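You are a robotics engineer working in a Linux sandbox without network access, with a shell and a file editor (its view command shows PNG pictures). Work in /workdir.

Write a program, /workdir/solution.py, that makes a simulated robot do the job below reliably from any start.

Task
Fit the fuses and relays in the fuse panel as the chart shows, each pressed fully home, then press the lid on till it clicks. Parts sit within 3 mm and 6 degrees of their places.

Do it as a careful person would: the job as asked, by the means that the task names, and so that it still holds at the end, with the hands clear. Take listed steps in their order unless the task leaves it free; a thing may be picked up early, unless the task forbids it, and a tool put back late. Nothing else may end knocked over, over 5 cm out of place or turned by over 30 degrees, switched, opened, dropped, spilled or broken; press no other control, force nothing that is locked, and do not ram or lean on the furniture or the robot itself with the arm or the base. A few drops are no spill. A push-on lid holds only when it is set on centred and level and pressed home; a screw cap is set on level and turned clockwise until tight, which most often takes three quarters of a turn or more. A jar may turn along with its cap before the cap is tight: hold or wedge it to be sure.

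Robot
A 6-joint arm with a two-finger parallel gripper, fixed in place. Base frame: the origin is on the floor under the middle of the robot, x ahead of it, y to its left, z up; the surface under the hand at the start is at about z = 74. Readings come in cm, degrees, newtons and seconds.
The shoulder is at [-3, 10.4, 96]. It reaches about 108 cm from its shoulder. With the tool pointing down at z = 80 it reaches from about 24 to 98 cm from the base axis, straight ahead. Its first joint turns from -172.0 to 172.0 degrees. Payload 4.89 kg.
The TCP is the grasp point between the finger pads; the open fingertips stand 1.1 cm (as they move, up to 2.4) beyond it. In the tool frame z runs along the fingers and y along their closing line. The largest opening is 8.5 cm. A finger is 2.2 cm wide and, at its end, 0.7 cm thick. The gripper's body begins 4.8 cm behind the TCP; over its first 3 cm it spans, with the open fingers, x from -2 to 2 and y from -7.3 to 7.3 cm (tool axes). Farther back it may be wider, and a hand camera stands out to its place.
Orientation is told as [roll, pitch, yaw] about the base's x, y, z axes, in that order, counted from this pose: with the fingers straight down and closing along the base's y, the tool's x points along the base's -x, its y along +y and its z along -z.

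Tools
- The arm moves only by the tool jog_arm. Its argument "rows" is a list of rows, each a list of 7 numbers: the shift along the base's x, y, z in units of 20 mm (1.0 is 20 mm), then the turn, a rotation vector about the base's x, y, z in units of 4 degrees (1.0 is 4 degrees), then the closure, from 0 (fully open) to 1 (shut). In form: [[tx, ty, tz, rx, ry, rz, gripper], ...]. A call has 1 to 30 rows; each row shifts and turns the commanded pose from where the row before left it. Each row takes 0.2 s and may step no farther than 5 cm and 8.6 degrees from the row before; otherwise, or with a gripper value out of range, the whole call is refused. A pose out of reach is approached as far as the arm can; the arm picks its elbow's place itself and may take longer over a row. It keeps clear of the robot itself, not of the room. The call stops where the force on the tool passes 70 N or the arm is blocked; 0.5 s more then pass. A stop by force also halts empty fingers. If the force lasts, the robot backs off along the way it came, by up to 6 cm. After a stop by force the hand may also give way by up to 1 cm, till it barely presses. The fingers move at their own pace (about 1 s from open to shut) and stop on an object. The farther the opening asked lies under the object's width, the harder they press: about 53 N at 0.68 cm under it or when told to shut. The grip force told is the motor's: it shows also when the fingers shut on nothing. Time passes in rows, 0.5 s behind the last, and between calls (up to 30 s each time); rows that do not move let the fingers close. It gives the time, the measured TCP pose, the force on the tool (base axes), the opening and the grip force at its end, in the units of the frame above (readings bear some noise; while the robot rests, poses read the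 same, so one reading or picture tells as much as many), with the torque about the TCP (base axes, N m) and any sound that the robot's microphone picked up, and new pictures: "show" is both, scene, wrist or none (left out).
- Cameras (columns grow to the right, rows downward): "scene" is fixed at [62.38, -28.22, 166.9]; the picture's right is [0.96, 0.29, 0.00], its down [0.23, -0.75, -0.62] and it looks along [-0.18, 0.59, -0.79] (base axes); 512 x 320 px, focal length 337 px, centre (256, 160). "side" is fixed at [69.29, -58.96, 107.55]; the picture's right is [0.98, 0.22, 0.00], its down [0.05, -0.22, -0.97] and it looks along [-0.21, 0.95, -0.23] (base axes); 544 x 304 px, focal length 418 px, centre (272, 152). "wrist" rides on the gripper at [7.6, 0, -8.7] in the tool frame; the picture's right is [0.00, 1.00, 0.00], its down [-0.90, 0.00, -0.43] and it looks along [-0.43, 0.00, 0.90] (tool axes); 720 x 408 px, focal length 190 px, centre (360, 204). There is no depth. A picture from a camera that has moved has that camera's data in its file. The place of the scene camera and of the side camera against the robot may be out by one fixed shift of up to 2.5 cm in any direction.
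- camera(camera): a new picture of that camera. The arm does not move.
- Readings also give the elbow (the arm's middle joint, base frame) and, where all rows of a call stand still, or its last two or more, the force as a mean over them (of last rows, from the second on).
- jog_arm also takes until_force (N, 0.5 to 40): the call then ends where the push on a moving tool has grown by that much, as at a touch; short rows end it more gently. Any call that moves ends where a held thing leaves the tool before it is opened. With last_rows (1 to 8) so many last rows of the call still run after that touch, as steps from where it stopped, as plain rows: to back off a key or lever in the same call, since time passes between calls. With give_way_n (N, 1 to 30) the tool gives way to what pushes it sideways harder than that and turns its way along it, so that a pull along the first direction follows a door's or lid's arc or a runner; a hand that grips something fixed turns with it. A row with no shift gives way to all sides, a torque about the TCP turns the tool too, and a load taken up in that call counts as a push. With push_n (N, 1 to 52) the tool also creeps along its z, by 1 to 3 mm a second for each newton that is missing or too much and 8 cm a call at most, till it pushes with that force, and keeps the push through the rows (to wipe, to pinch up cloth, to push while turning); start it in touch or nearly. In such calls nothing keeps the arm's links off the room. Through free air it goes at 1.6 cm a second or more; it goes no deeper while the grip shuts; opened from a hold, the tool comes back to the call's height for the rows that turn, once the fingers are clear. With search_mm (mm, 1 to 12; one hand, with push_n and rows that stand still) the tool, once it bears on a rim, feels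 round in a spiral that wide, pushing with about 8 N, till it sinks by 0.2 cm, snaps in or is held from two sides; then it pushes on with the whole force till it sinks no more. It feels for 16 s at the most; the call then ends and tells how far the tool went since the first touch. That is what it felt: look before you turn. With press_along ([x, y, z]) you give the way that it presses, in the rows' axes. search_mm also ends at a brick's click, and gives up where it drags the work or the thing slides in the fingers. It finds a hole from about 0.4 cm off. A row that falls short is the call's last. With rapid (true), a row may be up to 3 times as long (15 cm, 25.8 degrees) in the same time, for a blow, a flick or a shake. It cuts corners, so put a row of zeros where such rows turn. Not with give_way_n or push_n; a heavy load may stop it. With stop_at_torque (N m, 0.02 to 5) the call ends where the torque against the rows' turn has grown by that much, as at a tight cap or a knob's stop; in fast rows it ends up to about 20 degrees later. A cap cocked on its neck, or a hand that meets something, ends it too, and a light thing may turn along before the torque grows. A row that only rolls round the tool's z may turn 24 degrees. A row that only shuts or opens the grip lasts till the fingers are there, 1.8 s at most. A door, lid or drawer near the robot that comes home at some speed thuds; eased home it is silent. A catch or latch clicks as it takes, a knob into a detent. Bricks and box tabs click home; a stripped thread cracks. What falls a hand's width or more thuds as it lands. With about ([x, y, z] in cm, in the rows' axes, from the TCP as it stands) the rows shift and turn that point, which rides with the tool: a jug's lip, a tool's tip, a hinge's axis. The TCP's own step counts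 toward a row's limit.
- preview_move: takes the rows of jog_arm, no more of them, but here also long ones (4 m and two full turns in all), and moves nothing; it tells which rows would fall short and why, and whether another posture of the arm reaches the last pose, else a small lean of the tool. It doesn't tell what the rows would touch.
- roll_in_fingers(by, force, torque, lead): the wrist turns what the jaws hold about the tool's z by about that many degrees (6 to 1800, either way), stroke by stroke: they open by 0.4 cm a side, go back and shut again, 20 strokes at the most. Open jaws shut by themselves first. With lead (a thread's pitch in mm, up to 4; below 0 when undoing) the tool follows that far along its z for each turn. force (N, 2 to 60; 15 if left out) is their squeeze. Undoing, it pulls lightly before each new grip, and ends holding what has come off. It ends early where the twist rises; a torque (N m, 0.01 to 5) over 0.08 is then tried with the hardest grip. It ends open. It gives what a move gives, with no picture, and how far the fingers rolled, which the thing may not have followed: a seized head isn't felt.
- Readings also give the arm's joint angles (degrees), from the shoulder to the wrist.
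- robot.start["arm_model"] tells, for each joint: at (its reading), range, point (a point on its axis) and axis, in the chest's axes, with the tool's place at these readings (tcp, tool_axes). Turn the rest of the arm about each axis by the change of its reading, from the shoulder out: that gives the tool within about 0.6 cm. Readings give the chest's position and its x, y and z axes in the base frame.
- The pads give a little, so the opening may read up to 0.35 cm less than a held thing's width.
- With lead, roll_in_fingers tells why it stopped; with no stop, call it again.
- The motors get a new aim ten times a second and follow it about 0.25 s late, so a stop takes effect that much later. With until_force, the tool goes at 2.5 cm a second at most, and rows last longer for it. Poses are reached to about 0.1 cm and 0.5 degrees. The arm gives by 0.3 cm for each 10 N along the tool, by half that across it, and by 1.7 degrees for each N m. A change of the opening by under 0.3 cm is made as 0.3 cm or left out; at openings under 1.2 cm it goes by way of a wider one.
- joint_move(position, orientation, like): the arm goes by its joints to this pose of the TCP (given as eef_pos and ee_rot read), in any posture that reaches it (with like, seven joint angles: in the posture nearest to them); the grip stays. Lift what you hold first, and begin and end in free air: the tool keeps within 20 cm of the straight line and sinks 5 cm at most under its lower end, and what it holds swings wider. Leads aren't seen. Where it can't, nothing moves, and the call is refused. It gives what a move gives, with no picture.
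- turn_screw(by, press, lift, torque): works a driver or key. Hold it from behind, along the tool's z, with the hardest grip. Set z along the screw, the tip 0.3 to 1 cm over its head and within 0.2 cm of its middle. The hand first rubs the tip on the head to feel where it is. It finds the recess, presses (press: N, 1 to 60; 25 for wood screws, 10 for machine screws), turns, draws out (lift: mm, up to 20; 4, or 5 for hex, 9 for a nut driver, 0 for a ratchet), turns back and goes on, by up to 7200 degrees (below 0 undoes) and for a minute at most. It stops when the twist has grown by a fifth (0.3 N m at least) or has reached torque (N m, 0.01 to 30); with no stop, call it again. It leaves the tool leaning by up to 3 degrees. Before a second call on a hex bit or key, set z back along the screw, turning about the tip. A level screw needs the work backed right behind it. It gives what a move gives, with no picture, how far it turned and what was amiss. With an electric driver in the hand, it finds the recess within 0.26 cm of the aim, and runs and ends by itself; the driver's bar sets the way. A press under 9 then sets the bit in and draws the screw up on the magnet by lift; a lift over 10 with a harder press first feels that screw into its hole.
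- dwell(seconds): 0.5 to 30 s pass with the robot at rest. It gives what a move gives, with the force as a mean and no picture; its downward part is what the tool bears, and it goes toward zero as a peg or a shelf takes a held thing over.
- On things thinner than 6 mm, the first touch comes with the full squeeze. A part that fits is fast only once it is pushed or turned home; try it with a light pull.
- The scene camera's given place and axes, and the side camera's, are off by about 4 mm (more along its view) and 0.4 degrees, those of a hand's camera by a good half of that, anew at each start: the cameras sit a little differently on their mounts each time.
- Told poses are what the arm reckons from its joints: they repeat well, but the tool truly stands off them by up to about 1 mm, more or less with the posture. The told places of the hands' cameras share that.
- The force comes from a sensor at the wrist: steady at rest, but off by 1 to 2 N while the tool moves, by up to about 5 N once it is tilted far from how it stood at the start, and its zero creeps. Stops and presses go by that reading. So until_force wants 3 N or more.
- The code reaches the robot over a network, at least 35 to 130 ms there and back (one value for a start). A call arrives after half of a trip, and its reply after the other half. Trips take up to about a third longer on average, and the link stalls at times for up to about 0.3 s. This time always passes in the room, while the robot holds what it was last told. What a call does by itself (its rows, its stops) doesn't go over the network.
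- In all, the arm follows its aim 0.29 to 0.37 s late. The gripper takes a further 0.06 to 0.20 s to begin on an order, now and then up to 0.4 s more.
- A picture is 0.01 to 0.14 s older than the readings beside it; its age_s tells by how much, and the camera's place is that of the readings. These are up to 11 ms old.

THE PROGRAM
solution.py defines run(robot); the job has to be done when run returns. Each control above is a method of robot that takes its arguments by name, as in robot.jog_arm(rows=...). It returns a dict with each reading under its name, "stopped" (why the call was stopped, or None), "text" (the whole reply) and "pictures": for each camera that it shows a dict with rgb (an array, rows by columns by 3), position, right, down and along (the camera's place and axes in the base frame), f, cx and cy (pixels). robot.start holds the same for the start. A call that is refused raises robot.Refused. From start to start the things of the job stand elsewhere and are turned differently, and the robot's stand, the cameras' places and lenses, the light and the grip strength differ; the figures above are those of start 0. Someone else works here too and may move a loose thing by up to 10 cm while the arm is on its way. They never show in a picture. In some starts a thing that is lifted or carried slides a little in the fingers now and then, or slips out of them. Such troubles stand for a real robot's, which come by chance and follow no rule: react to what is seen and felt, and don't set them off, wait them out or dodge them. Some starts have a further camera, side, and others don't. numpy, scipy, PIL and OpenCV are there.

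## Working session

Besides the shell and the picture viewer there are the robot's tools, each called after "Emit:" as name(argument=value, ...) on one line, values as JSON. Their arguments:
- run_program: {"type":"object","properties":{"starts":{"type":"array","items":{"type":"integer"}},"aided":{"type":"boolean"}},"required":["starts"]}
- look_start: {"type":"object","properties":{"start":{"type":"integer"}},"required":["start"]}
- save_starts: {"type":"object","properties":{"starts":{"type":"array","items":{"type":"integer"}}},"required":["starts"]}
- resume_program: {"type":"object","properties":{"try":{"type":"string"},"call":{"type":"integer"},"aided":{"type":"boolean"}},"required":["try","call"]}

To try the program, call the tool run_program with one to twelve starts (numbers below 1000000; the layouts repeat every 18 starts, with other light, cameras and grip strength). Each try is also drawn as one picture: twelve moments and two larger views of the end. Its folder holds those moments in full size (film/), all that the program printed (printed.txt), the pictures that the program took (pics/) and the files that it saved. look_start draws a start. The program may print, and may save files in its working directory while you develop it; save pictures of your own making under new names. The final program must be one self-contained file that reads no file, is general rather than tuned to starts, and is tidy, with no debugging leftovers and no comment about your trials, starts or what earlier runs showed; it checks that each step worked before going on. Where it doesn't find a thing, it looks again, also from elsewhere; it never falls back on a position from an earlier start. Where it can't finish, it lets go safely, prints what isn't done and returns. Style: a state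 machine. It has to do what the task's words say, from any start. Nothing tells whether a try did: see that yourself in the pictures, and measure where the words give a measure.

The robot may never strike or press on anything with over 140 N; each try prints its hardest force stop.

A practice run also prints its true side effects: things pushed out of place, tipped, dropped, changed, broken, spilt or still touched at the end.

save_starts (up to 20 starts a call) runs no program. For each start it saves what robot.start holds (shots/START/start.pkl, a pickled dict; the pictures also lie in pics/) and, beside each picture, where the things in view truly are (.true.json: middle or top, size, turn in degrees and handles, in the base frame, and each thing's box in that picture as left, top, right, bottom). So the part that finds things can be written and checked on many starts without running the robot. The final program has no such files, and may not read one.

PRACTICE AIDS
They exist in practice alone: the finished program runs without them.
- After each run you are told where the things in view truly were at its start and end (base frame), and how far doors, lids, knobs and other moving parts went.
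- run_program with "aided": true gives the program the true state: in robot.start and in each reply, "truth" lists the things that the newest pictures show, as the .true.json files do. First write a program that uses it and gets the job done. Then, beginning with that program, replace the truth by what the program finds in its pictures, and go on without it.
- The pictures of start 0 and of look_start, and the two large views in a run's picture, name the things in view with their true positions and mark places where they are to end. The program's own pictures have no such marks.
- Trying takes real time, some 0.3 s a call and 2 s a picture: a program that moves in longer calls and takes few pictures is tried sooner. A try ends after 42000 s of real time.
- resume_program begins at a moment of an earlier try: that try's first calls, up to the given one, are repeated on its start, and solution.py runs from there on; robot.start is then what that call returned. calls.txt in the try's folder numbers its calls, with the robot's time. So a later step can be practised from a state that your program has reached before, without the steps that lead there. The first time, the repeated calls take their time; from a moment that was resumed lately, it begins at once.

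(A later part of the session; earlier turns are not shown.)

```bash
cd /workdir && cat src/47_parts.py src/50_arm.py
```

```text
# ---------------------------------------------------------------------------------------------
# Finding the fuses and relays
# ---------------------------------------------------------------------------------------------

def resting_turns(shape):
    """The ways that a part may lie, lean or stand."""
    leans = [np.eye(4)] + [turn(axis, angle) for axis in (X, Y) for angle in (-22, 22)]
    lying = [yaw @ lean @ turn(X, 90) for yaw in yaws(0, 360, 15) for lean in leans]
    if shape is FUSE:
        upright = [np.eye(4), turn(X, 180), turn(Y, 90), turn(Y, -90)]
        return lying + [yaw @ way for yaw in yaws(0, 180, 15) for way in upright]
    upright = leans + [turn(X, 180)] + [turn((1, y, 0), angle) for y in (-1, 1) for angle in (-32, 32)]
    return lying + [yaw @ way for yaw in yaws(0, 90, 15) for way in upright]


RESTING_TURNS = {shape: resting_turns(shape) for shape in (FUSE, RELAY)}
TUMBLED_TURNS = {shape: [yaw @ turn(X, tilt) @ roll for tilt in (45, 68, 90, 112, 140) for yaw in yaws(0, 360, 20)
                         for roll in yaws(0, 360 / len(shape.alike), 22.5)] for shape in (FUSE, RELAY)}
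CUBE_FACES = [turn(X, angle) for angle in (0, 90, 180, -90)] + [turn(Y, angle) for angle in (90, -90)]
LEVELS = (0, RACK_TOP, SOCKET_TOP)


def colour_spots(shape, colour, views, middle, screens, reach, step=0.4):
    """Places level with middle where the views show a patch of this colour, the clearest first."""
    steps = np.arange(-reach, reach, step)
    places = middle + np.stack(np.meshgrid(steps, steps, [0.7 * shape.size[1]]), -1)[:, :, 0]
    total = weight = 0
    for view in views:
        like, shows = view.evidence(colour, places, screens)
        inner, outer = ((round(size / step) | 1,) * 2 for size in (1.8, 7.5))
        patch = cv2.blur(like * shows, inner) - cv2.blur(like * shows, outer)
        trust = cv2.blur(shows, inner) ** 2 * np.linalg.norm(places - view.eye, axis=2) ** -3.0
        total, weight = total + patch * trust, weight + trust
    score = cv2.GaussianBlur(np.float32(total / (weight + 50 ** -3.0)), (0, 0), 0.4 / step)
    peaks = (score == cv2.dilate(score, np.ones((round(4 / step) | 1,) * 2, np.uint8))) & (score > 0.15)
    return places[peaks][np.argsort(-score[peaks])]


def silhouette_scores(shape, colour, views, turns, places, screens):
    """For each turn and place of a part's middle, how well its body and pins cover their colours.

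    Of a white body only the faces that look up are sure to stand out; a black one in front of
    other things need only be dark.
    """
    spacing, scores = 0.28, 0
    disc = grid(np.zeros(3), 3.0, spacing)
    middle = places.mean(0)
    things, screens = screens, screens.above(middle[2] + 0.4 * shape.size[1])
    for view in views:
        sight = unit(middle - view.eye)
        first = unit(cross(sight, view.camera[:3, 0]))
        offsets = disc @ np.array([first, cross(sight, first), sight])
        body, clear, pins = [], [], []
        for T in turns:
            solid = shape.blocks.at(shift(*middle) @ T @ shift(*-shape.middle))
            body.append(solid[:1].hide(view.eye, middle + offsets, 2))
            clear.append(upper_faces(solid).hide(view.eye, middle + offsets, 2) if colour == "white" else body[-1])
            pins.append(solid[1:].hide(view.eye, middle + offsets, 2) & ~body[-1])
        like, shows = view.evidence(colour, places[:, None] + offsets, screens)
        metal, _ = view.evidence("white", places[:, None] + offsets, screens)
        if colour == "white":
            metal = 0.8 * metal
        if colour == "black":
            dark, over_table = view.evidence("dark", places[:, None] + offsets, things)
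            like = np.maximum(like, dark * (1 - over_table))
        for area, worth in ((clear, like - 0.45), (np.greater(body, clear), 0.5 * like - 0.03), (pins, metal - 0.35)):
            scores += np.float32(area) @ (worth * shows).T
    return scores * spacing ** 2 / (0.55 * shape.size[0] * shape.size[2] * len(views))


def upper_faces(boxes):
    """The faces of the first box that look up, as thin boxes."""
    axes, middle, half = boxes.axes[0], boxes.middle[0], boxes.half[0]
    ups = [k for k in range(3) if abs(axes[2, k]) > 0.55]
    return Boxes([axes] * len(ups), [middle + np.sign(axes[2, k]) * half[k] * axes[:, k] for k in ups],
                 [half * (np.arange(3) != k) for k in ups])


def buried(shape, places, screens):
    """How deep a part with its middle at these places would at least be in the screens."""
    return np.maximum(0.35 * shape.size.min() - screens.distance(places), 0)


def oddness(shape, T, table, screens):
    """What speaks against a part's pose: it hangs in the air, is sunk in something or is upside down."""
    solid = shape.solid.at(T)
    aloft = lowest(solid) - table
    hanging = min(aloft, solid.clearance(screens))
    filling = np.array(list(itertools.product(np.arange(-3, 4) / 7, repeat=3))) * shape.size + shape.middle
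    overlap = shape.size.prod() * np.mean(screens.distance(apply(T, filling)) == 0)
    excess = np.maximum([hanging - 0.4, -aloft - 0.15, overlap - 3, T[2, 2] < -0.7], 0)
    return excess @ (0.3, 0.5, 0.06, 0.1)


def fit_part(shape, colour, views, spot, table, screens, hint=None, tries=30):
    """The pose of a part near this spot, and how sure that is (about 1 for a clear match).

    A part on top of other things may lie in any way and stands out less, so it takes a wider search.
    """
    perched = spot[2] > table + DECK
    turns = RESTING_TURNS[shape] + TUMBLED_TURNS[shape] * int(perched)
    below = screens[[screens[k:k + 1].hide(spot + 30 * Z, spot[None])[0] for k in range(len(screens))]]
    top = below.corners()[..., 2].max(initial=table) + shape.pin_length + shape.size[2] / 2 + 0.3
    heights = np.arange(table + shape.size[1] / 2, max(top, spot[2] + 0.5), 0.35)
    places = np.vstack([grid((spot[0], spot[1], z), 1.8 if perched else 1.2, 0.3) for z in heights])
    scores = silhouette_scores(shape, colour, views, turns, places, screens)
    depths = np.array([-shape.solid.at(T @ shift(*-shape.middle)).corners()[..., 2].min() for T in turns])
    aloft = places[:, 2] - depths[:, None] - table
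    scores -= 2 * np.maximum(-aloft - 0.15, 0) + 0.03 * abs(aloft) + 0.5 * buried(shape, places, screens)

    def fitted(guess, spread=(0.4, 0.4, 0.3, 10, 10, 10), reaches=(5, 3)):
        fit = fit_edges(shape, guess, views, spread, screens, reaches=reaches)
        return fit.pose, sureness(shape, colour, fit, views, screens) - oddness(shape, fit.pose, table, screens)

    guesses, fits = [], [] if hint is None else [fitted(hint, (0.3, 0.3, 0.2, 3, 3, 5))]
    for k in np.argsort(-scores.max(1)):
        T = shift(*places[scores[k].argmax()]) @ turns[k] @ shift(*-shape.middle)
        if all(shape.mismatch(T, other) > 20 for other in guesses[-30:]):
            guesses.append(T)
            fits.append(fitted(T, (0.8, 0.8, 0.8, 14, 14, 14), (14, 8, 4)) if perched else fitted(T))
            if len(guesses) >= (5 if surest(fits)[1] > 0.88 else 120 if perched else tries):
                break
    if shape is RELAY:
        for T, _ in sorted(fits, key=lambda fit: -fit[1])[:6 if perched else 1]:
            fits += [fitted(T @ shift(*shape.middle) @ way @ shift(*-shape.middle)) for way in CUBE_FACES]
    return settle(shape, colour, *surest(fits), views, table, screens)


def surest(fits):
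    return max(fits, key=lambda fit: fit[1])


def settle(shape, colour, T, sure, views, table, screens):
    """The part's pose set square on a face (and on the table, unless it is propped), if the views allow that."""
    axis, solid = np.argmax(abs(T[2, :3])), shape.solid.at(T)
    propped = solid.clearance(screens) < 0.35
    square = align(T[:3, axis] * np.sign(T[2, axis]), Z, apply(T, shape.middle)) @ T
    aloft = lowest(shape.solid.at(square)) - table
    grounded = aloft < 0.25 or not propped
    if grounded:
        sight = views[-1].eye - square[:3, 3]
        square = shift(*-aloft * sight / sight[2]) @ square
    spread = (0.3, 0.3, 0.01 if grounded else 0.2, 0.05, 0.05, 4)
    fit = fit_edges(shape, square, views, spread, screens, reaches=(5, 3))
    settled = sureness(shape, colour, fit, views, screens) - oddness(shape, fit.pose, table, screens)
    return (fit.pose, settled) if settled > sure - (0.05 if propped else 0.15) else (T, sure)


def sureness(shape, colour, fit, views, screens):
    """How well the edges and the colours in the views bear out a part's pose (about 1 at best)."""
    cover = silhouette_scores(shape, colour, views, [pose(fit.pose[:3, :3])],
                              apply(fit.pose, shape.middle)[None], screens)[0, 0]
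    return 0.7 * fit.support() + 0.3 * min(cover, 1.5)


def best_views(views, spot, screens, count=3):
    """The nearest views that show all of a part at this spot."""
    ring = spot + level_points((-1.2, 0, 1.2), (-1.2, 0, 1.2), 0.3)
    merit = [view.shows(ring, screens.above(spot[2] + 0.4), 12).mean() ** 2 / np.linalg.norm(view.eye - spot)
             for view in views]
    return [views[k] for k in np.argsort(merit)[::-1][:count] if merit[k] > 0.005]


def find_parts(shape, colour, views, middle, reach, levels, screens, count):
    """Likely parts of one kind within reach of a place on the table, as (pose, sureness), the surest first.

    Levels above 0 look for parts that lie on top of the screens. On the table itself, the screens are left
    out of the search for a black or white part, as they are black or white too.
    """
    found = []
    for level in levels:
        tall = screens.above(middle[2] + level + 0.7 * shape.size[1]) if level or colour in HUES else screens
        spots = colour_spots(shape, colour, views, middle + level * Z, tall, reach)
        if level:
            spots = spots[screens.distance(spots) < 0.7 * shape.size[1] + 0.8]
        for spot in spots[:count + 4]:
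            near = best_views(views, spot, screens)
            if near:
                found.append(fit_part(shape, colour, near, spot, middle[2], screens, tries=10))
        if sum(sure > 0.8 for _, sure in found) >= count:
            break
    return sorted(found, key=lambda pair: -pair[1])


def onto_dots(colour, T, view):
    """A held fuse's pose shifted onto the two bare test dots on its head, and how clear they are (0 to 1).

    Shifts that the fuse's own weight could not have made count for less.
    """
    hue = cv2.cvtColor(np.float32([[(HUES[colour][0], 1, 1)]]), cv2.COLOR_HSV2RGB)[0, 0]
    tint = cv2.GaussianBlur(np.float32(view.lens.balanced(view.rgb) @ unit(hue - hue.mean())), (0, 0), 0.6)
    probes = apply(T, TEST_DOTS[:, None] + 0.3 * np.array([0 * X, X, -X, Y, -Y]))
    x, y, z = (steps.ravel() for steps in np.meshgrid(
        np.arange(-1.2, 1.21, 0.04), (-0.06, 0, 0.06), np.arange(-0.8, 1.5, 0.05)))
    slides = np.c_[x, y, z] @ view.tool[:3, :3].T
    values = view.sample(tint, view.project(slides[:, None] + probes.reshape(-1, 3))).reshape(-1, 2, 5)
    ring = np.sort(values[..., 1:], axis=2)
    dips = ((ring[..., :2].mean(2) - values[..., 0]) / (abs(ring).mean(2) + 15)).min(1)
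    slope = abs(view.tool[2, 0] / view.tool[2, 2])
    astray = np.maximum(abs(x) - slope * np.maximum(z, 0), 0) + np.maximum(-z, 0)
    best = np.argmax(dips - 0.04 * np.hypot(x, z) - 0.3 * astray)
    return shift(*slides[best]) @ T, dips[best]


def fit_held(shape, colour, guess, view):
    """The pose of a part in the fingers, which may have slid down from the guess; and how sure that is."""
    def fitted(start, spread, reaches, bonus=0.0):
        fit = fit_edges(shape, start, [view], spread, axes=view.tool[:3, :3], reaches=reaches)
        return fit.pose, sureness(shape, colour, fit, [view], Boxes()) + bonus

    fits = []
    if shape is FUSE and guess[:3, 2] @ unit(view.eye - guess[:3, 3]) > 0.6:
        start, clear = onto_dots(colour, guess, view)
        fits.append(fitted(start, (0.06, 0.04, 0.08, 0.2, 0.2, 0.2), (), 0.1))
        if clear > 0.1 and fits[0][1] > 0.5:
            return fits[0]
    fits.append(fitted(guess, (0.1, 0.04, 0.1, 0.3, 0.2, 0.3), (4, 3), 0.12))
    closing = view.tool[:3, 1]
    for slide in (0, 0.4, 0.8):
        start = shift(*slide * (closing[2] * closing - Z)) @ guess
        fits += [fitted(start, (0.3, 0.04, 0.3, 0.3, 0.2, 0.3), (8, 4), 0.08),
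                 fitted(start, (0.3, 0.06, 0.3, 2, 8, 2), (8, 4))]
    return surest(fits)


def keyed(T, views):
    """A relay's pose turned so that its head reads from -y, and how clear that is (over 0.3 is clear).

    The name fills the back half of the head; the front half has a blank strip and a thin line.
    """
    ink = 0
    steps = np.linspace(-1.1, 1.1, 23)
    for view in views:
        face = apply(T, np.stack(np.meshgrid(steps, steps, [RELAY.size[2]]), -1)[:, :, 0])
        facing = unit(view.eye - face[11, 11]) @ T[:3, 2]
        if facing > 0.5 and view.shows(face).all():
            colours = view.sample(view.rgb, view.project(face))
            plain = np.median(np.vstack([colours[0], colours[-1], colours[:, 0], colours[:, -1]]), 0)
            ink = ink + facing * np.linalg.norm(colours - plain, axis=2)
    if np.isscalar(ink):
        return T, 0.0
    rows = [np.rot90(ink, k)[:, 3:-3].mean(1) for k in range(4)]
    scores = [(row[13:18].mean() - row[7:11].mean()) / (ink.mean() + 1) for row in rows]
    return T @ RELAY.alike[np.argmax(scores)], max(scores) - sorted(scores)[-2]

# ---------------------------------------------------------------------------------------------
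# The arm
# ---------------------------------------------------------------------------------------------

TRAVEL_HEIGHT = 9.0
LINK_RADIUS = 5.2
NEAREST = 28.0


class Blocked(Exception):
    """A move found no free way, or was stopped before its end."""


def tool_pose(place, roll, pitch, yaw):
    axes = turn(Z, yaw) @ turn(Y, pitch) @ turn(X, roll)
    return pose(axes[:3, :3] * (-1, 1, -1), place)


def line(A, B, step=4.0):
    """Poses from A (left out) straight to B, one for each row of a move."""
    distance, angle = gap_between(A, B)
    count = int(max(1, np.ceil(distance / step), np.ceil(angle / 7.5)))
    return [blend(A, B, (k + 1) / count) for k in range(count)]


class Kinematics:
    """The arm's geometry in closed form, with the elbow up and the wrist as at the start."""

    def __init__(self, start):
        model = start["arm_model"]
        points, axes = np.array(model["point"]), np.array(model["axis"])
        self.base = points[0] + start["chest position"]
        self.upper = np.linalg.norm(np.cross(points[3] - points[1], axes[1]))
        self.fore = np.linalg.norm(np.cross(points[4] - points[3], axes[1]))
        self.side = (points[5] - points[0]) @ axes[1]
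        self.wrist = abs((points[6] - points[5]) @ axes[5])
        self.hand = (model["tcp"] - points[5]) @ axes[6]
        self.limits = np.array(model["range"])[[1, 3, 4, 6]] + (7, -7)

    def wrist_axes(self, place, along):
        """The wrist's centre and the axes of its first two joints, for a tool that points along."""
        centre = place - self.hand * along
        out = centre - self.base
        heading = np.arctan2(out[1], out[0]) - np.arcsin(min(1, self.side / np.hypot(*out[:2])))
        sideways = np.array([-np.sin(heading), np.cos(heading), 0])
        return centre, sideways, unit(cross(along, sideways))

    def spin(self, T):
        """The angle of the last joint."""
        ahead = self.wrist_axes(T[:3, 3], T[:3, 2])[2]
        return bearing((-ahead @ T[:3, 0], ahead @ T[:3, 1]))

    def links(self, T):
        """Points along the forearm and the wrist, or None if the pose is out of reach."""
        centre, sideways, ahead = self.wrist_axes(T[:3, 3], T[:3, 2])
        bend = centre - self.wrist * ahead
        end = bend - self.side * sideways
        outward = cross(sideways, Z)
        out, up = (end - self.base) @ outward, end[2] - self.base[2]
        cosine = (out ** 2 + up ** 2 - self.upper ** 2 - self.fore ** 2) / (2 * self.upper * self.fore)
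        if abs(cosine) > 0.975 or out < 12 or np.hypot(*T[:2, 3]) < NEAREST:
            return None
        elbow = np.arccos(cosine)
        shoulder = np.arctan2(out, up) - np.arctan2(self.fore * np.sin(elbow), self.upper + self.fore * cosine)
        pitch = np.arctan2(ahead[2], ahead @ outward)
        joints = np.r_[np.degrees([shoulder, elbow, shoulder + elbow + pitch]), self.spin(T)]
        if (joints < self.limits[:, 0]).any() or (joints > self.limits[:, 1]).any():
            return None
        joint = self.base + self.upper * (np.sin(shoulder) * outward + np.cos(shoulder) * Z)
        spans = ((joint, end, 11), (end - 3 * sideways, bend, 5), (bend - 3 * ahead, centre, 5),
                 (centre - 3 * T[:3, 2], centre + 3 * T[:3, 2], 3))
        return np.vstack([np.linspace(a, b, count) for a, b, count in spans])

    def swing(self, A, B):
        """Poses from A (left out) to B round the base, with the last joint inside its range."""
        def stance(T):
            out = T[:3, 3] - self.base
            return np.r_[np.arctan2(out[1], out[0]), np.hypot(*out[:2]), out[2], T[:3, 2], self.spin(T)]

        def pose_of(values):
            heading, radius, height, *along, spin = values
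            place, along = self.base + (radius * np.cos(heading), radius * np.sin(heading), height), unit(along)
            x = -turn(along, spin)[:3, :3] @ self.wrist_axes(place, along)[2]
            return pose(np.transpose([x, cross(along, x), along]), place)

        first, last = stance(A), stance(B)
        count = max(len(line(A, B)), int(abs(last[-1] - first[-1]) / 7.5))
        while True:
            poses = [pose_of(values) for values in np.linspace(first, last, count + 1)]
            distance, angle = np.max([gap_between(*pair) for pair in zip(poses, poses[1:])], axis=0)
            if distance < 4.6 and angle < 8.2:
                return poses[1:]
            count += 1 + count // 8


class Arm:
    """Moves the hand along checked ways and keeps its latest readings.

    pose is where the tool is measured to be, aim is where it was last sent.
    """

    def __init__(self, robot):
        self.robot = robot
        self.kinematics, self.lens = Kinematics(robot.start), Lens(robot.start)
        self.opening, self.load, self.sounds = FULL_GAP, Boxes(), ""
        self.read(robot.start)
        self.aim = self.pose

    def read(self, reply):
        self.pose = tool_pose(reply["eef_pos"], *reply["ee_rot"])
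        self.gap, self.stopped = reply["finger_gap"], reply["stopped"]
        self.force = np.array(reply.get("mean force", reply["contact_force"]))
        self.sounds += "".join(row for row in reply["text"].splitlines() if row.startswith("heard"))

    @property
    def clicked(self):
        return "snap" in self.sounds or "click" in self.sounds

    def follow(self, poses, rest=2, **options):
        """Go through the poses, one to a row, then rest. False if the move was stopped."""
        closure = float(np.clip(1 - self.opening / FULL_GAP, 0, 1))
        poses = [self.aim] + poses + (poses[-1:] or [self.aim]) * rest
        rows = [np.r_[(B - A)[:3, 3] / 2, rotation_between(A, B) / 4, closure].tolist()
                for A, B in zip(poses, poses[1:])]
        for first in range(0, len(rows), 30):
            self.aim = self.pose
            self.read(self.robot.jog_arm(rows=rows[first:first + 30], **options))
            if self.stopped:
                break
        distance, angle = gap_between(poses[-1], self.pose)
        self.aim = self.pose if self.stopped or distance > 0.4 or angle > 1.5 else blend(poses[-1], self.pose, 0.25)
        return not self.stopped

    def move(self, goal, step=4.0):
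        if not self.follow(line(self.aim, goal, step)):
            raise Blocked(self.stopped)

    def rise(self, height, step=1.0):
        self.move(shift(z=height) @ self.aim, step)

    def feel(self, goal, step, force):
        """Go straight toward the goal until the push grows by this force. True at a touch."""
        return not self.follow(line(self.aim, goal, step), rest=0, until_force=force)

    def seek(self, force, width):
        """Press straight down, feeling round in a spiral for the way in."""
        self.follow([], rest=3, push_n=force, search_mm=10 * width, press_along=[0, 0, -1])
        self.aim = self.pose

    def grip(self, opening):
        self.opening = opening
        self.follow([], rest=1)

    def picture(self):
        return View(self.lens, self.robot.camera(camera="wrist")["pictures"]["wrist"], self.gap)

    def room(self, T, body, obstacles):
        """How far the arm and this body on the tool keep from the obstacles (below 0 if too near)."""
        links = self.kinematics.links(T)
        if links is None:
            return -np.inf
        return min(obstacles.distance(links).min() - LINK_RADIUS, body.at(T).clearance(obstacles))

    def route(self, goal, body, obstacles, floor):
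        """A free way to the goal: up, across at a safe height (drawn in if need be) and down."""
        def raised(T, height, inward=0):
            rise = max(0, floor + height - lowest(body.at(T)))
            return shift(*(rise * Z - inward * unit((T[:3, 3] - self.kinematics.base) * (1, 1, 0)))) @ T

        def free(poses, need):
            return all(self.room(T, body, obstacles) > need for T in poses)

        at_start = min(0.3, self.room(self.aim, body, obstacles) - 0.3)
        at_goal = min(0.3, self.room(goal, body, obstacles) - 0.1)
        distance, angle = gap_between(self.aim, goal)
        if distance < 5 and angle < 20 and free(line(self.aim, goal, 1.0), min(at_start, at_goal)):
            return line(self.aim, goal, 2.0)
        over_start = raised(self.aim, TRAVEL_HEIGHT - 2)
        leaving = line(self.aim, over_start, 3.0)
        overs = (raised(goal, TRAVEL_HEIGHT - 2, inward) for inward in (0, 2, 4))
        over_goal = next((T for T in overs if free([T] + line(T, goal, 1.5), at_goal)), None)
        if over_goal is not None:
            for inward, height in itertools.product((0, 4, 12, 24), TRAVEL_HEIGHT + np.array([0, 6, 14, 22])):
                A, B = raised(self.aim, height, inward), raised(goal, height, inward)
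                up, across, down = line(over_start, A), self.kinematics.swing(A, B), line(B, over_goal)
                if free(across[1:-1], 0.8) and free(down, at_goal) and (at_start == -np.inf or free(up, at_start)):
                    return leaving + up + across + [B] + down + line(over_goal, goal, 2.0)
        raise Blocked("no free way")

    def travel(self, goal, obstacles, floor, opening=None):
        """Go to the goal clear of the obstacles; floor is the table's height."""
        widest = self.gap if opening is None else max(self.gap, opening)
        way = self.route(goal, hand_boxes(widest) + finger_boxes(opening or self.gap) + self.load, obstacles, floor)
        self.opening = opening or self.opening
        if not self.follow(way):
            raise Blocked(self.stopped)
        if 0.4 < gap_between(self.pose, goal)[0] < 2.5:
            self.move(goal, 1.0)
        distance, angle = gap_between(self.pose, goal)
        if distance > 0.6 or angle > 2:
            raise Blocked("the arm fell short")
        if opening and abs(self.gap - opening) > 0.3:
            self.grip(opening)
```

```bash
cd /workdir && cat src/55_scene.py src/60_looking.py src/65_planning.py
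```

```text
# ---------------------------------------------------------------------------------------------
# What is known of the scene
# ---------------------------------------------------------------------------------------------

TABLE_ABOUT = 74.0


@dataclass(eq=False)
class Part:
    """A loose thing: a fuse, a relay or the lid. It counts as seen once a close look has borne it out."""
    shape: Shape
    colour: str
    pose: np.ndarray
    seen: bool = False
    socket: int = None
    taken_from: list = field(default_factory=list)
    setbacks: int = 0

    @property
    def moves(self):
        return len(self.taken_from)

    @property
    def name(self):
        return f"{self.colour} {NAMES[self.shape]}"

    @property
    def middle(self):
        return apply(self.pose, self.shape.middle)


class Scene:
    def __init__(self):
        self.table = TABLE_ABOUT
        self.panel = self.chart = self.lid = None
        self.parts, self.mistaken = [], []
        self.bumps = Boxes()
        self.wanted = [None] * len(SOCKETS)

    def seat(self, socket):
        """The pose of a part that is home in this socket."""
        _, x, y = SOCKETS[socket]
        return self.panel @ shift(x, y, SOCKET_FLOOR)

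    def socket_at(self, T):
        return min(range(len(SOCKETS)), key=lambda socket: gap_between(self.seat(socket), T)[0])

    def open_sockets(self, colour=None):
        filled = [part.socket for part in self.parts]
        return [k for k, wanted in enumerate(self.wanted) if k not in filled and colour in (None, wanted)]

    def lacking(self, colour):
        """How many parts of this colour are still to be found."""
        return self.wanted.count(colour) - sum(part.colour == colour for part in self.parts)

    def on_panel(self, part):
        x, y, z = apply(inverse(self.panel), part.middle)
        return abs(x) < 13 and abs(y) < 8 and z > DECK

    def is_new(self, place, without=None):
        """Whether no known part lies at this place."""
        return all(np.linalg.norm(place - part.middle) > 1.2 for part in self.parts if part is not without)

    def is_possible(self, shape, T):
        """Whether a part in this pose would be clear of the robot, the fixtures and the fitted parts."""
        middle = apply(T, shape.middle)
        fitted = [part.shape.solid.at(part.pose) for part in self.parts if part.socket is not None]
        return np.hypot(*middle[:2]) > NEAREST and sum(fitted, self.fixtures()).distance(middle)[0] > shape.size.min() / 4

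    def forget(self, part):
        self.parts.remove(part)
        self.mistaken.append(part)

    def fixtures(self):
        boxes = PANEL.solid.at(self.panel)
        for rack, relative in RACKS_ON_PANEL.items():
            boxes += rack.solid.at(self.panel @ relative)
        if self.chart is not None:
            boxes += CHART.solid.at(self.chart, 0.8) + CHART_LEG.at(self.chart @ inverse(CHART_FACE), 0.8)
        return boxes

    def loose_things(self, without=None):
        boxes = Boxes()
        for part in self.parts + [self.lid]:
            if part is not None and part is not without:
                boxes += part.shape.solid.at(part.pose, 0.3 if part is self.lid else 0.0)
        return boxes

    def things(self, without=None):
        """Everything that stands on the table, but for one part."""
        return self.fixtures() + self.loose_things(without)

    def obstacles(self, without=None):
        return self.things(without) + self.bumps + Boxes.of((-200, 200, -200, 200, self.table - 50, self.table))

# ---------------------------------------------------------------------------------------------
# Choosing where to look from
# ---------------------------------------------------------------------------------------------

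SIGHT = turn(Y, -14)[:3, :3] @ Z
VIEW_CHANGES = sorted(itertools.product(range(-180, 180, 20), (0, 12, 24, 36, 48), (0, 3, 6, 10, 16)),
                      key=lambda change: abs(change[0]) / 30 + change[1] / 16 + change[2] / 4)


def viewpoints(arm, scene, target, distance, yaw, pitch=0.0):
    """Free poses from which the hand camera sees the target, those most like the wish first."""
    obstacles, body = scene.obstacles(), hand_boxes(arm.gap) + arm.load
    tipping = cross(unit((target - arm.kinematics.base) * (1, 1, 0)), Z)
    for more_yaw, lean, farther in VIEW_CHANGES:
        axes = (turn(tipping, lean) @ tool_pose(None, 0, pitch, yaw + more_yaw))[:3, :3]
        T = pose(axes, target - axes @ ((distance + farther) * SIGHT + arm.lens.mount[:3, 3]))
        if arm.room(T, body, obstacles) > 1.2:
            yield T


def look_from(arm, scene, poses):
    """A picture from the first of these poses that the arm gets to."""
    for T in itertools.islice(poses, 12):
        try:
            arm.travel(T, scene.obstacles(), scene.table)
            return arm.picture()
        except Blocked:
            continue
    raise Blocked("no place to look from")

# ---------------------------------------------------------------------------------------------
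# Planning grasps and places
# ---------------------------------------------------------------------------------------------

FINGER_ROOM = 0.1
APPROACH = 3.5
RELEASE = 0.8
SHUT = 0.01


@dataclass
class Grasp:
    """A way to hold a part, told in the part's frame.

    The pads close along one of its axes on a width, with middle halfway between them.
    """
    tool: np.ndarray
    axis: int
    middle: np.ndarray
    width: float
    opening: float
    merit: float = 0.0

    def way_in(self, T):
        """The direction from which the fingers come: downward, but along their pads."""
        closing = (T @ self.tool)[:3, 1]
        return unit(closing[2] * closing - Z)

    def squared(self, tool):
        """This grasp made from that tool pose, once the pads have squared and centred the part."""
        tool = align(tool[:3, 1], np.eye(3)[self.axis] * np.sign(tool[self.axis, 1]), self.middle) @ tool
        return replace(self, tool=tool @ shift(y=apply(inverse(tool), self.middle)[1]))


def pad_spans(shape, axis):
    """Where the pads close along this axis of a part: (width, points of the gripped face)."""
    low, high = np.array([-shape.size[0] / 2, -shape.size[1] / 2, 0]), shape.size * (0.5, 0.5, 1)
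    if axis == 2:
        low[2] = -shape.pin_length
    lines = [np.arange(a + 0.05, b, 0.1) if k != axis else [(a + b) / 2] for k, (a, b) in enumerate(zip(low, high))]
    return high[axis] - low[axis], np.array(list(itertools.product(*lines)))


def grasps(part, arm, scene, axes, suits, skews=(0,)):
    """Ways to take a part between opposite faces, the best first.

    suits(tool) rates a tool pose in the part's frame for what is to follow (None if it will not do).
    """
    obstacles, near = scene.obstacles(part), scene.things(part)
    near = near[[near[k:k + 1].distance(part.middle)[0] < 12 for k in range(len(near))]]
    found = []
    for axis, skew in itertools.product(axes, skews):
        width, face = pad_spans(part.shape, axis)
        closing = np.eye(3)[axis]
        T = shift(*part.middle) @ turn(Z, skew) @ shift(*-part.middle) @ part.pose
        for angle, side in itertools.product(range(0, 360, 10), (1, -1)):
            along = turn(closing, angle)[:3, :3] @ (-Z if axis != 2 else Y)
            frame = pose(np.transpose([cross(side * closing, along), side * closing, along]), face.mean(0))
            slant = angle_between(T[:3, :3] @ along, -Z)
            if slant > (25 if skew or axis == 2 else 62) or arm.kinematics.links(T @ frame @ shift(z=-tip_length(width))) is None:
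                continue
            spread = width + abs(np.sin(np.radians(skew))) * 2.5
            merit, tool, opening = place_pads(T, frame, apply(inverse(frame), face), spread, near, scene.table, suits)
            if tool is not None:
                merit -= (0.3 * (slant / 45) ** 2 + abs(skew) / 40 + 0.5 * (axis == 2)
                          + min(gap_between(arm.pose, T @ frame)[1], 30) / 150
                          + abs(arm.kinematics.spin(T @ frame)) / 600)
                found.append(Grasp(inverse(part.pose) @ T @ tool, axis, face.mean(0), width, opening, merit))
    for grasp in sorted(found, key=lambda grasp: -grasp.merit):
        if has_room(arm, part.pose, grasp, obstacles):
            yield grasp


def place_pads(T, frame, face, width, near, table, suits):
    """The best (merit, tool pose, opening) for fingers that point along the frame's z at this face."""
    best, down = (-np.inf, None, None), -(T @ frame)[2, 2]
    reach = np.ptp(face[:, 0]) / 2 + 0.3
    for spare, offset in itertools.product((1.2, 0.75, 0.5), np.arange(-1.8, 1.81, 0.2)):
        if abs(offset) > reach:
            continue
        fingers = finger_boxes(width + spare)
        level = frame @ shift(offset, 0, -tip_length(width))
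        deepest = (lowest((fingers + finger_boxes(width)).at(T @ level)) - table - FINGER_ROOM) / down
        under = face[abs(face[:, 0] - offset) < 1.1, 2]
        for depth in np.arange(min(deepest, face[:, 2].min() + 1.8), face[:, 2].min(), -0.12):
            area = 0.01 * np.count_nonzero(under < depth)
            merit = np.log(min(area, 3) + 1e-6) + 0.6 * spare - 0.05 * abs(offset)
            if area < 0.3 or merit < best[0]:
                break
            tool = level @ shift(z=depth)
            bonus = suits(tool)
            if bonus is not None and fingers.at(T @ tool).clearance(near, 0.3) > FINGER_ROOM:
                if merit + bonus > best[0]:
                    best = merit + bonus, tool, width + spare
                break
    return best


def drags(part, arm, scene):
    """Ways to slide a part to a handier place with the fingertips on it, as (tool pose, stroke), the best first."""
    things, obstacles = scene.things(part), scene.obstacles(part)
    solid, body = part.shape.solid.at(part.pose), hand_boxes(SHUT)
    top = np.r_[part.middle[:2], solid.corners()[..., 2].max()]
    outward, tight = bearing(top - arm.kinematics.base), min(0.1, solid.clearance(things) - 0.1)
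    shares = np.linspace(0, 1, 8)

    def handiness(stroke):
        radius = np.linalg.norm((top + stroke - arm.kinematics.base)[:2])
        return min(things.distance(top + stroke)[0], 7) - max(0, radius - 80) / 2 - np.linalg.norm(stroke) / 8

    def free(T, steps):
        return all(arm.room(shift(*step) @ T, body, obstacles) > 0.5 * FINGER_ROOM for step in steps)

    touches = [tool_pose(top, 0, -lean, outward + yaw) @ shift(-1.1 * (lean > 0), 0, -tip_length(SHUT)) @ turn(Z, flip)
               for lean in (0, 20, 32, 40, 48) for yaw in (0, 15, -15, 30, -30, 45, -45, 90) for flip in (180, 0)]
    touches = [T for T in touches if abs(arm.kinematics.spin(T)) < 160 and free(T, np.outer((-0.2, 1.5, APPROACH), Z))]
    strokes = [apply(turn(Z, heading), length * X) for heading in range(0, 360, 15) for length in (4, 8, 14)]
    for stroke in sorted(strokes, key=handiness, reverse=True):
        if handiness(stroke) > handiness(0 * X) - 1.5 and all(
                solid.at(shift(*share * stroke)).clearance(things) > tight for share in shares):
            yield from ((T, stroke) for T in touches if free(T, np.outer(shares, stroke)))


def lid_grasps():
    """Ways to take the lid by its rib, the most upright first."""
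    for lean, axis in sorted(itertools.product(range(-32, 33, 8), (1, 0)), key=lambda way: abs(way[0]) - 18 * way[1]):
        width, closing = RIB_SIZE[axis], np.eye(3)[axis]
        tips = shift(z=LID_TOP + 0.25 + 1.1 * abs(np.sin(np.radians(lean)))) @ turn(closing, lean)
        for y in (closing, -closing):
            tool = tips @ pose(np.transpose([cross(y, -Z), y, -Z])) @ shift(z=-tip_length(width))
            yield Grasp(tool, axis, RIB_TOP * Z, width, min(width + 2.5, FULL_GAP))


def has_room(arm, T, grasp, obstacles):
    """Whether the hand can come in to, or go down with, a part at this pose."""
    body, back = hand_boxes(grasp.opening), -grasp.way_in(T)
    return all(arm.room(shift(*way * back) @ T @ grasp.tool, body, obstacles) > 0.5 * FINGER_ROOM
               for way in (0, 0.8, 2, APPROACH, APPROACH + 2))


def free_place(arm, scene, part, grasp, places):
    """The first of these poses at which the hand can put the part down (None if there is none)."""
    obstacles = scene.obstacles(part)
    letting_go = replace(grasp, opening=grasp.width + RELEASE)
    for T in places:
        hand = T @ grasp.tool
        if (hand[2, 2] < -0.45 and abs(arm.kinematics.spin(hand)) < 160
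                and has_room(arm, shift(z=0.1) @ T, letting_go, obstacles)):
            return T


def way_out(scene, part):
    """The sidestep that frees a part from under the panel's terminals before it is lifted."""
    terminals = Boxes.of(*TERMINALS).at(scene.panel)
    for step in np.arange(0, 3.5, 0.4):
        out = step * scene.panel[:3, 1]
        if all(part.shape.solid.at(shift(*out + up * Z) @ part.pose).clearance(terminals) > 0.15 for up in (0.5, 1, 1.5)):
            return out
    return np.zeros(3)


def suits_standing(shape):
    """Rates grasps with which a part can be stood on its pins, the camera above it."""
    fingers = finger_boxes(shape.size[0])[[0, 1, 4, 5]]
    floor = -0.25 if shape is FUSE else 0.4 - shape.pin_length

    def rate(tool):
        slant = angle_between(tool[:3, 2], -Z)
        if slant < 58 and tool[2, 0] > -0.2 and lowest(fingers.at(tool)) > floor:
            return -0.3 * (slant / 45) ** 2
    return rate


def suits_fitting(shape):
    """Rates grasps from the head's end that leave the part free to go into its socket."""
    def rate(tool):
        if tool[2, 2] < -0.999 and tool[2, 3] - tip_length(abs(tool[:3, 1]) @ shape.size) > 0.7:
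            return -0.3 * np.hypot(*tool[:2, 3])
    return rate


def free_spots(arm, scene, part):
    """Places on the table in front of the panel, the roomiest and handiest first."""
    spots = apply(scene.panel, level_points(np.arange(-32, 33, 2.0), np.arange(-25, -11, 2.0), 0))
    room = scene.obstacles(part)[:-1].distance(spots + 0.5 * Z)
    radius = np.linalg.norm((spots - arm.kinematics.base)[:, :2], axis=1)
    merit = np.minimum(room, 7) - abs(radius - 62) / 6 - np.linalg.norm(spots - part.middle, axis=1) / 25
    for place in part.taken_from[2:]:
        merit -= 3 * (np.linalg.norm(spots - place, axis=1) < 8)
    chosen = []
    for k in np.argsort(-merit):
        if room[k] > 3 and len(chosen) < 8 and all(np.linalg.norm(spots[k] - other) > 5 for other in chosen):
            chosen.append(spots[k])
    return chosen


def standing_places(arm, scene, part):
    """Poses in which a part stands on its pins: a fuse in the rack, a relay on the table."""
    if part.shape is RELAY:
        return [shift(*spot + RELAY.pin_length * Z) @ turn(Z, bearing(spot - arm.kinematics.base) + yaw) @ way
                for spot in free_spots(arm, scene, part) for yaw in (0, 30, -30) for way in RELAY.alike]
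    slots = [scene.panel @ RACKS_ON_PANEL[FUSE_RACK] @ shift(x, y, RACK_TOP + 0.35) for x, y in RACK_SLOTS]
    others = scene.loose_things(part)
    return [T @ way for T in np.roll(slots, -part.setbacks, axis=0) if others.distance(T[:3, 3])[0] > 2.5
            for way in FUSE.alike]


def lying_places(arm, scene, part):
    """Poses in which a part lies with its pins away from the robot and room for a slanted hand at its head.

    A fuse lies flat, or failing that on its narrow side.
    """
    shape, obstacles = part.shape, scene.obstacles(part)
    body, spots = hand_boxes(shape.size[0] + 1.2), []
    for spot, yaw in itertools.product(free_spots(arm, scene, part), (0, 35, -35, 70, -70)):
        heading = bearing(spot - arm.kinematics.base) + yaw
        hand = tool_pose(spot + 1.4 * Z, 0, -45, heading) @ shift(z=-2.3)
        if all(arm.room(shift(z=up) @ hand, body, obstacles) > 0.1 for up in (0, APPROACH, TRAVEL_HEIGHT)):
            spots.append(shift(*spot) @ turn(Z, heading - 90))
    sides = ((0, shape.size[1]), (90, shape.size[0])) if shape is FUSE else ((0, shape.size[1]),)
    return [T @ shift(z=height / 2) @ turn(X, 90) @ shift(*-shape.middle) @ turn(Z, roll) @ way
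            for roll, height in sides for T in spots for way in shape.alike]


def socket_places(scene, part):
    """The seats that are open to a part; a fuse fits either way round."""
    ways = FUSE.alike if part.shape is FUSE else [np.eye(4)]
    return [scene.seat(socket) @ way for socket in scene.open_sockets(part.colour) for way in ways]
```

```bash
cd /workdir && sed -n 1,360p src/70_job.py
```

```text
# ---------------------------------------------------------------------------------------------
# The job, as a state machine: each state does one step, checks it and names the next state
# ---------------------------------------------------------------------------------------------

SQUEEZE = 0.7
ALMOST_HOME = 0.2
SURVEY = "not all parts could be found and fitted"


class Stuck(Exception):
    """The job cannot go on."""


class Job:
    def __init__(self, robot):
        self.arm, self.scene = Arm(robot), Scene()
        self.counts = Counter()
        self.first_views, self.readings = [], []
        self.part = self.grasp = self.taken_at = None
        self.part_views = []
        self.calibrated = self.lid_on = False
        self.trouble = None

    # Steps that several states share

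    def count(self, what, limit):
        """How often this has come up before; too often ends the job."""
        self.counts[what] += 1
        if self.counts[what] > limit:
            raise Stuck(what)
        return self.counts[what] - 1

    @property
    def front(self):
        """The hand's yaw at which the camera is toward the panel's front."""
        return bearing(self.scene.panel[:3, 1])

    @property
    def held_pose(self):
        return self.arm.pose @ inverse(self.grasp.tool)

    @property
    def on_table(self):
        return lowest(self.part.shape.solid.at(self.part.pose)) < self.scene.table + 0.5

    def travel(self, goal, opening=None):
        self.arm.travel(goal, self.scene.obstacles(self.grasp and self.part), self.scene.table, opening)

    def look_at(self, target, distance, yaw, pitch=0.0):
        """A picture of the target, taken with the open hand turned by yaw from the front."""
        return look_from(self.arm, self.scene, viewpoints(self.arm, self.scene, target, distance, self.front + yaw, pitch))

    def look_again(self, earlier_views):
        """Earlier pictures taken once more, to show what has come there since."""
        views = []
        for earlier in earlier_views:
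            with suppress(Blocked):
                views.append(look_from(self.arm, self.scene, [earlier.tool]))
                views[-1].compare_with(earlier, self.scene.table)
        if not views:
            raise Blocked("no place to look from")
        return views

    def free_place(self, grasp, places):
        return free_place(self.arm, self.scene, self.part, grasp, places)

    def hold(self, grasp):
        self.grasp = grasp
        self.arm.load = self.part.shape.solid.at(inverse(grasp.tool)) if grasp else Boxes()

    def gripping(self, grasp):
        return -0.45 < self.arm.gap - grasp.width < 0.35

    def close_on(self, grasp):
        """From above the part: go down, grip it and lift it. False if the fingers did not get it."""
        arm, part = self.arm, self.part
        goal, back = part.pose @ grasp.tool, -grasp.way_in(part.pose)
        part.taken_from.append(part.middle)
        arm.move(shift(*1.6 * back) @ goal, 1.0)
        touched = arm.feel(goal, 0.15, 4)
        if (arm.pose - goal)[:3, 3] @ back < 0.35:
            if touched:
                arm.move(shift(*0.2 * back) @ arm.aim)
            arm.grip(grasp.width - SQUEEZE)
            if self.gripping(grasp):
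                self.hold(grasp.squared(inverse(part.pose) @ arm.pose))
                if self.lift(back):
                    return True
                self.hold(None)
            arm.grip(min(max(grasp.opening, arm.gap + RELEASE), FULL_GAP))
        arm.move(shift(*APPROACH * back) @ arm.aim, 1.0)
        part.setbacks += 1
        return False

    def lift(self, back):
        """Draw the gripped part clear of where it lies. False if it catches on something."""
        arm, part = self.arm, self.part
        on_panel = self.scene.on_panel(part)
        out = np.zeros(3) if on_panel else way_out(self.scene, part)
        if out.any() and arm.feel(shift(*out + 0.05 * Z) @ arm.aim, 0.3, 8):
            return False
        self.taken_at = arm.pose
        return not arm.feel(shift(*2 * back) @ arm.aim, 0.4, 40 if on_panel else 8)

    def measure_hold(self, view):
        """Measure where the part sits in the fingers. False if the picture does not show that."""
        part, grasp = self.part, self.grasp
        if not self.gripping(grasp):
            raise Blocked("the fingers lost their hold")
        guess = view.tool @ inverse(grasp.tool)
        if part.shape is LID:
            fit = fit_edges(LID, guess, [view], (0.3, 0.1, 0.3, 1, 3, 1), axes=view.tool[:3, :3], reaches=(10, 5, 3))
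            T, sure = fit.pose, fit.support()
        else:
            T, sure = fit_held(part.shape, part.colour, guess, view)
        self.note("hold", (inverse(view.tool) @ (T - guess) @ np.r_[part.shape.middle, 1])[:3], rotation_between(guess, T) @ view.tool[:3, :3], sure, self.arm.gap)
        if sure > 0.4:
            self.hold(replace(grasp, tool=inverse(T) @ view.tool))
        return sure > 0.4

    def line_up(self, T, fixture, at, height):
        """Hold the part this high over a pose on a fixture; gives that pose as the picture shows it."""
        self.travel(shift(z=height) @ T @ self.grasp.tool)
        view = self.arm.picture()
        if not self.measure_hold(view):
            return None
        screens = self.scene.loose_things(self.part) + self.part.shape.solid.at(self.held_pose)
        fit = fit_edges(fixture, at, [view], (0.15, 0.15, 0.1, 0.1, 0.1, 0.3), screens, reaches=(3,))
        self.note("line up", (inverse(at) @ (fit.pose @ inverse(at) @ T - T))[:3, 3], fit.support())
        return fit.pose @ inverse(at) @ T if fit.support() > 0.4 else T

    def height_over(self, T):
        return (self.held_pose - T)[2, 3]

    def let_go(self):
        arm = self.arm
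        self.part.pose = self.held_pose
        arm.grip(min(self.grasp.width + RELEASE, FULL_GAP))
        self.hold(None)
        arm.rise(APPROACH)

    def press_on(self, top):
        """Press with the shut fingertips on a point; gives how much higher than that it stays."""
        arm, scene = self.arm, self.scene
        obstacles = scene.obstacles(self.part)
        for yaw, lean in itertools.product((0, 180, 90, -90), (0, -10, -20)):
            T = tool_pose(top + 1.1 * np.sin(np.radians(-lean)) * Z, 0, lean, self.front + yaw) @ shift(z=-tip_length(SHUT))
            if arm.room(T, hand_boxes(SHUT), obstacles) > 0.05:
                arm.travel(shift(z=2.5) @ T, scene.obstacles(), scene.table, SHUT)
                arm.sounds = ""
                if arm.feel(shift(z=-0.6) @ T, 0.15, 5):
                    for force in (30, 42, 52):
                        if not arm.clicked:
                            arm.follow([], rest=5, push_n=force, press_along=[0, 0, -1])
                height = (arm.pose - T)[2, 3]
                self.note("pressed", height, arm.force, arm.sounds)
                arm.rise(APPROACH + 2, 0.7)
                return height
        raise Blocked("no room to press")

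    # Getting to know the scene

    def overview(self):
        """Find the panel, the chart and the lid from high above."""
        arm, scene = self.arm, self.scene
        stations = ((46, -14, (-10, 25, 60)), (58, -5, (45, 20, -5)), (52, -10, (-35, 10, 40)), (36, 0, (-60, 15, 85)))
        again = self.count("the panel and its chart were not found", len(stations))
        radius, pitch, headings = stations[again]
        foot = arm.kinematics.base * (1, 1, 0) + scene.table * Z
        views = []
        for heading in sorted(headings, key=lambda h: abs(h - bearing(arm.pose[:3, 3] - foot))):
            place = foot + apply(turn(Z, heading), (radius, 0, 34))
            arm.travel(tool_pose(place, 0, pitch, heading), Boxes(), scene.table + 19)
            views.append(arm.picture())
        panel = find_panel(views, foot + apply(turn(Z, np.mean(headings)), (62, 0, 0)))
        chart = find_chart(views, panel.pose)
        self.note("overview", panel.firmness(), chart.firmness())
        if min(panel.firmness(), chart.firmness()) < 0.52 - 0.04 * again:
            return self.overview
        scene.panel, scene.chart, self.first_views = panel.pose, chart.pose, views
        self.place_lid(views, apply(scene.panel, (-20, 5, 0)), 40)
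        return self.calibrate

    def place_lid(self, views, middle, reach):
        """Find the lid on the table in these views. True if it is clearly there."""
        scene = self.scene
        fit = find_lid(views, middle * (1, 1, 0) + scene.table * Z, reach, scene.fixtures(), scene.lid and scene.lid.pose)
        self.note("lid", fit.support(), fit.firmness(), apply(inverse(scene.panel), fit.pose[:3, 3]))
        if fit.firmness() > 0.45:
            scene.lid = scene.lid or Part(LID, "black", fit.pose)
            scene.lid.pose = fit.pose
        return fit.firmness() > 0.45

    def track_lid(self, view):
        """Keep up with the lid, where this view shows the place at which it was."""
        scene = self.scene
        if scene.lid and view.shows(apply(scene.lid.pose, LID.points), scene.fixtures()).mean() > 0.5:
            fit = fit_edges(LID, scene.lid.pose, [view], (0.3, 0.3, 0.1, 0.05, 0.05, 1), scene.fixtures(), reaches=(3,))
            if fit.support() < 0.4:
                self.note("lid moved?", fit.support())
                self.place_lid([view], scene.lid.middle, 12)

    def calibrate(self):
        """Look at the panel from all round, to place it and the hand camera exactly."""
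        scene = self.scene
        looks = ((8, 90, -25), (4, 130, 0), (8, 0, 10), (0, 0, -25), (8, -90, -25), (-4, -90, 0), (-4, -150, 0))
        views = [self.look_at(apply(scene.panel, (x, 0, 4)), 19, yaw, pitch) for x, yaw, pitch in looks]
        panel = calibrate(self.arm.lens, views, scene.panel)
        self.note("calibrated", panel[2, 3], [round(fit_edges(PANEL, panel, [view], (0.01,) * 6, reaches=()).firmness(), 2) for view in views])
        if min(fit_edges(PANEL, panel, [view], (0.01,) * 6, reaches=()).firmness() for view in views) < 0.4:
            self.arm.lens.offset = np.eye(4)
            return self.overview
        balance_white(self.arm.lens, views, panel)
        scene.panel, scene.table, self.calibrated = panel, panel[2, 3], True
        self.first_views += views
        return self.read_chart

    def read_chart(self):
        """Read the chart from close by, until two pictures agree on every socket."""
        scene = self.scene
        stations = ((0, 14, 30, 0), (0, 18, 34, 0), (-8, 16, 28, 20), (8, 16, 28, -20), (0, 16, 26, 0), (0, 12, 36, 10))
        x, y, distance, yaw = stations[self.count("the chart could not be read", len(stations))]
        view = self.look_at(apply(scene.chart, (x, y, 0)), distance, yaw, -35)
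        fit = find_chart([view], scene.panel, scene.chart)
        self.note("chart", fit.firmness(), (fit.pose - scene.chart)[:3, 3])
        if fit.firmness() > 0.65:
            scene.chart = fit.pose
            self.readings.append(read_chart(view, scene.chart))
            scene.wanted = [next((colour for colour in read if colour and read.count(colour) > 1), None)
                            for read in zip(*self.readings)]
        return self.survey if all(scene.wanted) else self.read_chart

    def survey(self):
        """Look over the table for the parts that are still lacking, from new places each time."""
        scene = self.scene
        again = self.count(SURVEY, 12)
        self.arm.opening = FULL_GAP
        if again % 2:
            views = self.look_again(self.first_views)
        else:
            row = np.linspace(-48, 42, 5) if again else np.linspace(-36, 34, 4)
            stations = [(x, 11 - again) for x in row] + [(x, -17 - again % 8) for x in row[::-1]]
            views = [self.look_at(apply(scene.panel, (x, y, 0)), 28, (0, -30, 30)[again % 3], 5) for x, y in stations]
            self.place_lid(views, scene.lid.middle if scene.lid else scene.panel[:3, 3], 12 if scene.lid else 50)
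        if not again:
            self.first_views = views = self.first_views + views
        levels = LEVELS if again % 2 else (0,)
        found = [(Part(shape, colour, T), sure) for shape in COLOURS for colour in COLOURS[shape] if scene.lacking(colour)
                 for T, sure in find_parts(shape, colour, views, scene.panel[:3, 3], 70, levels, scene.things(),
                                           scene.lacking(colour) + again)
                 if sure > 0.3 and scene.is_possible(shape, T)]

        def doubt(part, sure):
            mistakes = sum(other.colour == part.colour and np.linalg.norm(other.middle - part.middle) < 3
                           for other in scene.mistaken)
            return 0.2 * mistakes + np.linalg.norm(part.middle - scene.panel[:3, 3]) / 200 - sure

        for part, sure in sorted(found, key=lambda pair: doubt(*pair)):
            if scene.lacking(part.colour) and scene.is_new(part.middle):
                scene.parts.append(part)
                self.note("found", part.name, sure, apply(inverse(scene.panel), part.middle)[:2].round()) if sure < 0.6 or again else 0
        return self.choose

    # Fitting the fuses and relays

    def choose(self):
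        """Pick the next part: any that lies on the panel, then those beside it while the panel is still low."""
        scene = self.scene
        if not scene.open_sockets():
            return self.check_panel
        loose = [part for part in scene.parts if part.socket is None]
        for part in loose:
            if part.setbacks > (11 if part.seen else 2) or part.moves > 17:
                scene.forget(part)
                return self.survey if part.seen else self.choose
        if len(loose) < len(scene.open_sockets()) and all(part.setbacks > 2 for part in loose):
            if not loose or self.counts[SURVEY] < 3:
                return self.survey
        self.part = min(loose, key=lambda part: (not scene.on_panel(part), part.setbacks // 3, part is not self.part,
                                                 PANEL.solid.at(scene.panel).distance(part.middle)[0]))
        return self.inspect

    def refit(self, views):
        """Fit the part anew in these views. True if it is clearly there, in the last of them too."""
        part, screens = self.part, self.scene.things(self.part)
        T, sure = fit_part(part.shape, part.colour, views, part.middle, self.scene.table, screens, part.pose)
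        latest = fit_edges(part.shape, T, views[-1:], (0.1, 0.1, 0.1, 1, 1, 1), screens, reaches=())
        now = sureness(part.shape, part.colour, latest, views[-1:], screens)
        self.note("refit", len(views), sure, now, apply(inverse(self.scene.panel) @ T, part.shape.middle), T[:3, 2] @ self.scene.panel[:3, :3])
        like_a_stain = part.colour not in HUES and self.counts[SURVEY] < 3
        if sure < (0.6 if like_a_stain or len(views) == 1 else 0.48) or now < 0.3 or not self.scene.is_possible(part.shape, T):
            return False
        part.pose, part.seen, self.part_views = T, True, views
        return True

    def inspect(self):
        """Look at the part closely: from two sides, unless it is a fuse that shows clearly at once."""
        part, views = self.part, []
        self.arm.opening = FULL_GAP
        for yaw in (-40, 40):
            views.append(self.look_at(part.middle, 18, yaw + 25 * (part.setbacks % 3), -12))
            self.track_lid(views[-1])
            if (len(views) > 1 or part.shape is FUSE and not part.setbacks) and self.refit(views):
                return self.take
        return self.search

    def search(self):
        """The part is not where it was: look for it round about.

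        A black or white one is told from the panel and the racks by what has changed since the first pictures.
        """
        scene, part = self.scene, self.part
        self.arm.opening = FULL_GAP
        part.setbacks += 1
        middle = part.middle * (1, 1, 0) + scene.table * Z
        if part.colour in HUES:
            views = [self.look_at(middle, 25, yaw + 20 * (part.setbacks % 3), -5) for yaw in (60, 0, -80)]
        else:
            views = self.look_again(best_views(self.first_views, part.middle, Boxes(), 5))
        self.track_lid(views[-1])
        for T, sure in find_parts(part.shape, part.colour, views, middle, 22, LEVELS, scene.things(part), 1):
            self.note("search", sure, apply(inverse(scene.panel) @ T, part.shape.middle))
            if (sure > (0.45 if part.colour in HUES else 0.5) and scene.is_possible(part.shape, T)
                    and scene.is_new(apply(T, part.shape.middle), part)):
                part.pose = T
                return self.choose
        scene.forget(part)
        return self.survey if part.seen else self.choose

    def plans(self):
        """What may be done with the part, as (next state, grasp), the most useful first."""
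        arm, scene, part = self.arm, self.scene, self.part
        if part.pose[2, 2] > 0.7:
            part.pose, clear = keyed(part.pose, self.part_views) if part.shape is RELAY else (part.pose, 1)
            self.note("key", clear)
            if clear > 0.3:
                for grasp in grasps(part, arm, scene, (1,) if part.shape is FUSE else (0, 1), suits_fitting(part.shape)):
                    if self.free_place(grasp, socket_places(scene, part)) is not None:
                        yield self.insert, grasp
        places = standing_places(arm, scene, part)
        for grasp in grasps(part, arm, scene, (0, 1), suits_standing(part.shape)):
            if self.free_place(grasp, places) is not None:
                yield self.stand, grasp
        places = lying_places(arm, scene, part)
        for skews in ((0,), (-28, -15, 15, 28)) + ((-40, 40),) * (part.setbacks > 2):
            for grasp in grasps(part, arm, scene, (0, 1, 2), lambda tool: 0, skews):
                worth_trying = grasp.merit > 0 or part.setbacks > 4 or not self.on_table
                if worth_trying and self.free_place(grasp.squared(grasp.tool), places) is not None:
                    yield self.lay, grasp

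    def take(self):
        """Hover over the part, look once more, then grip it."""
        arm, part = self.arm, self.part
        if part.setbacks % 6 == 5 and self.on_table:
            part.setbacks += 1
            return self.drag
        for looks in range(4):
            purpose, grasp = next(self.plans(), (None, None))
            if grasp is None:
```

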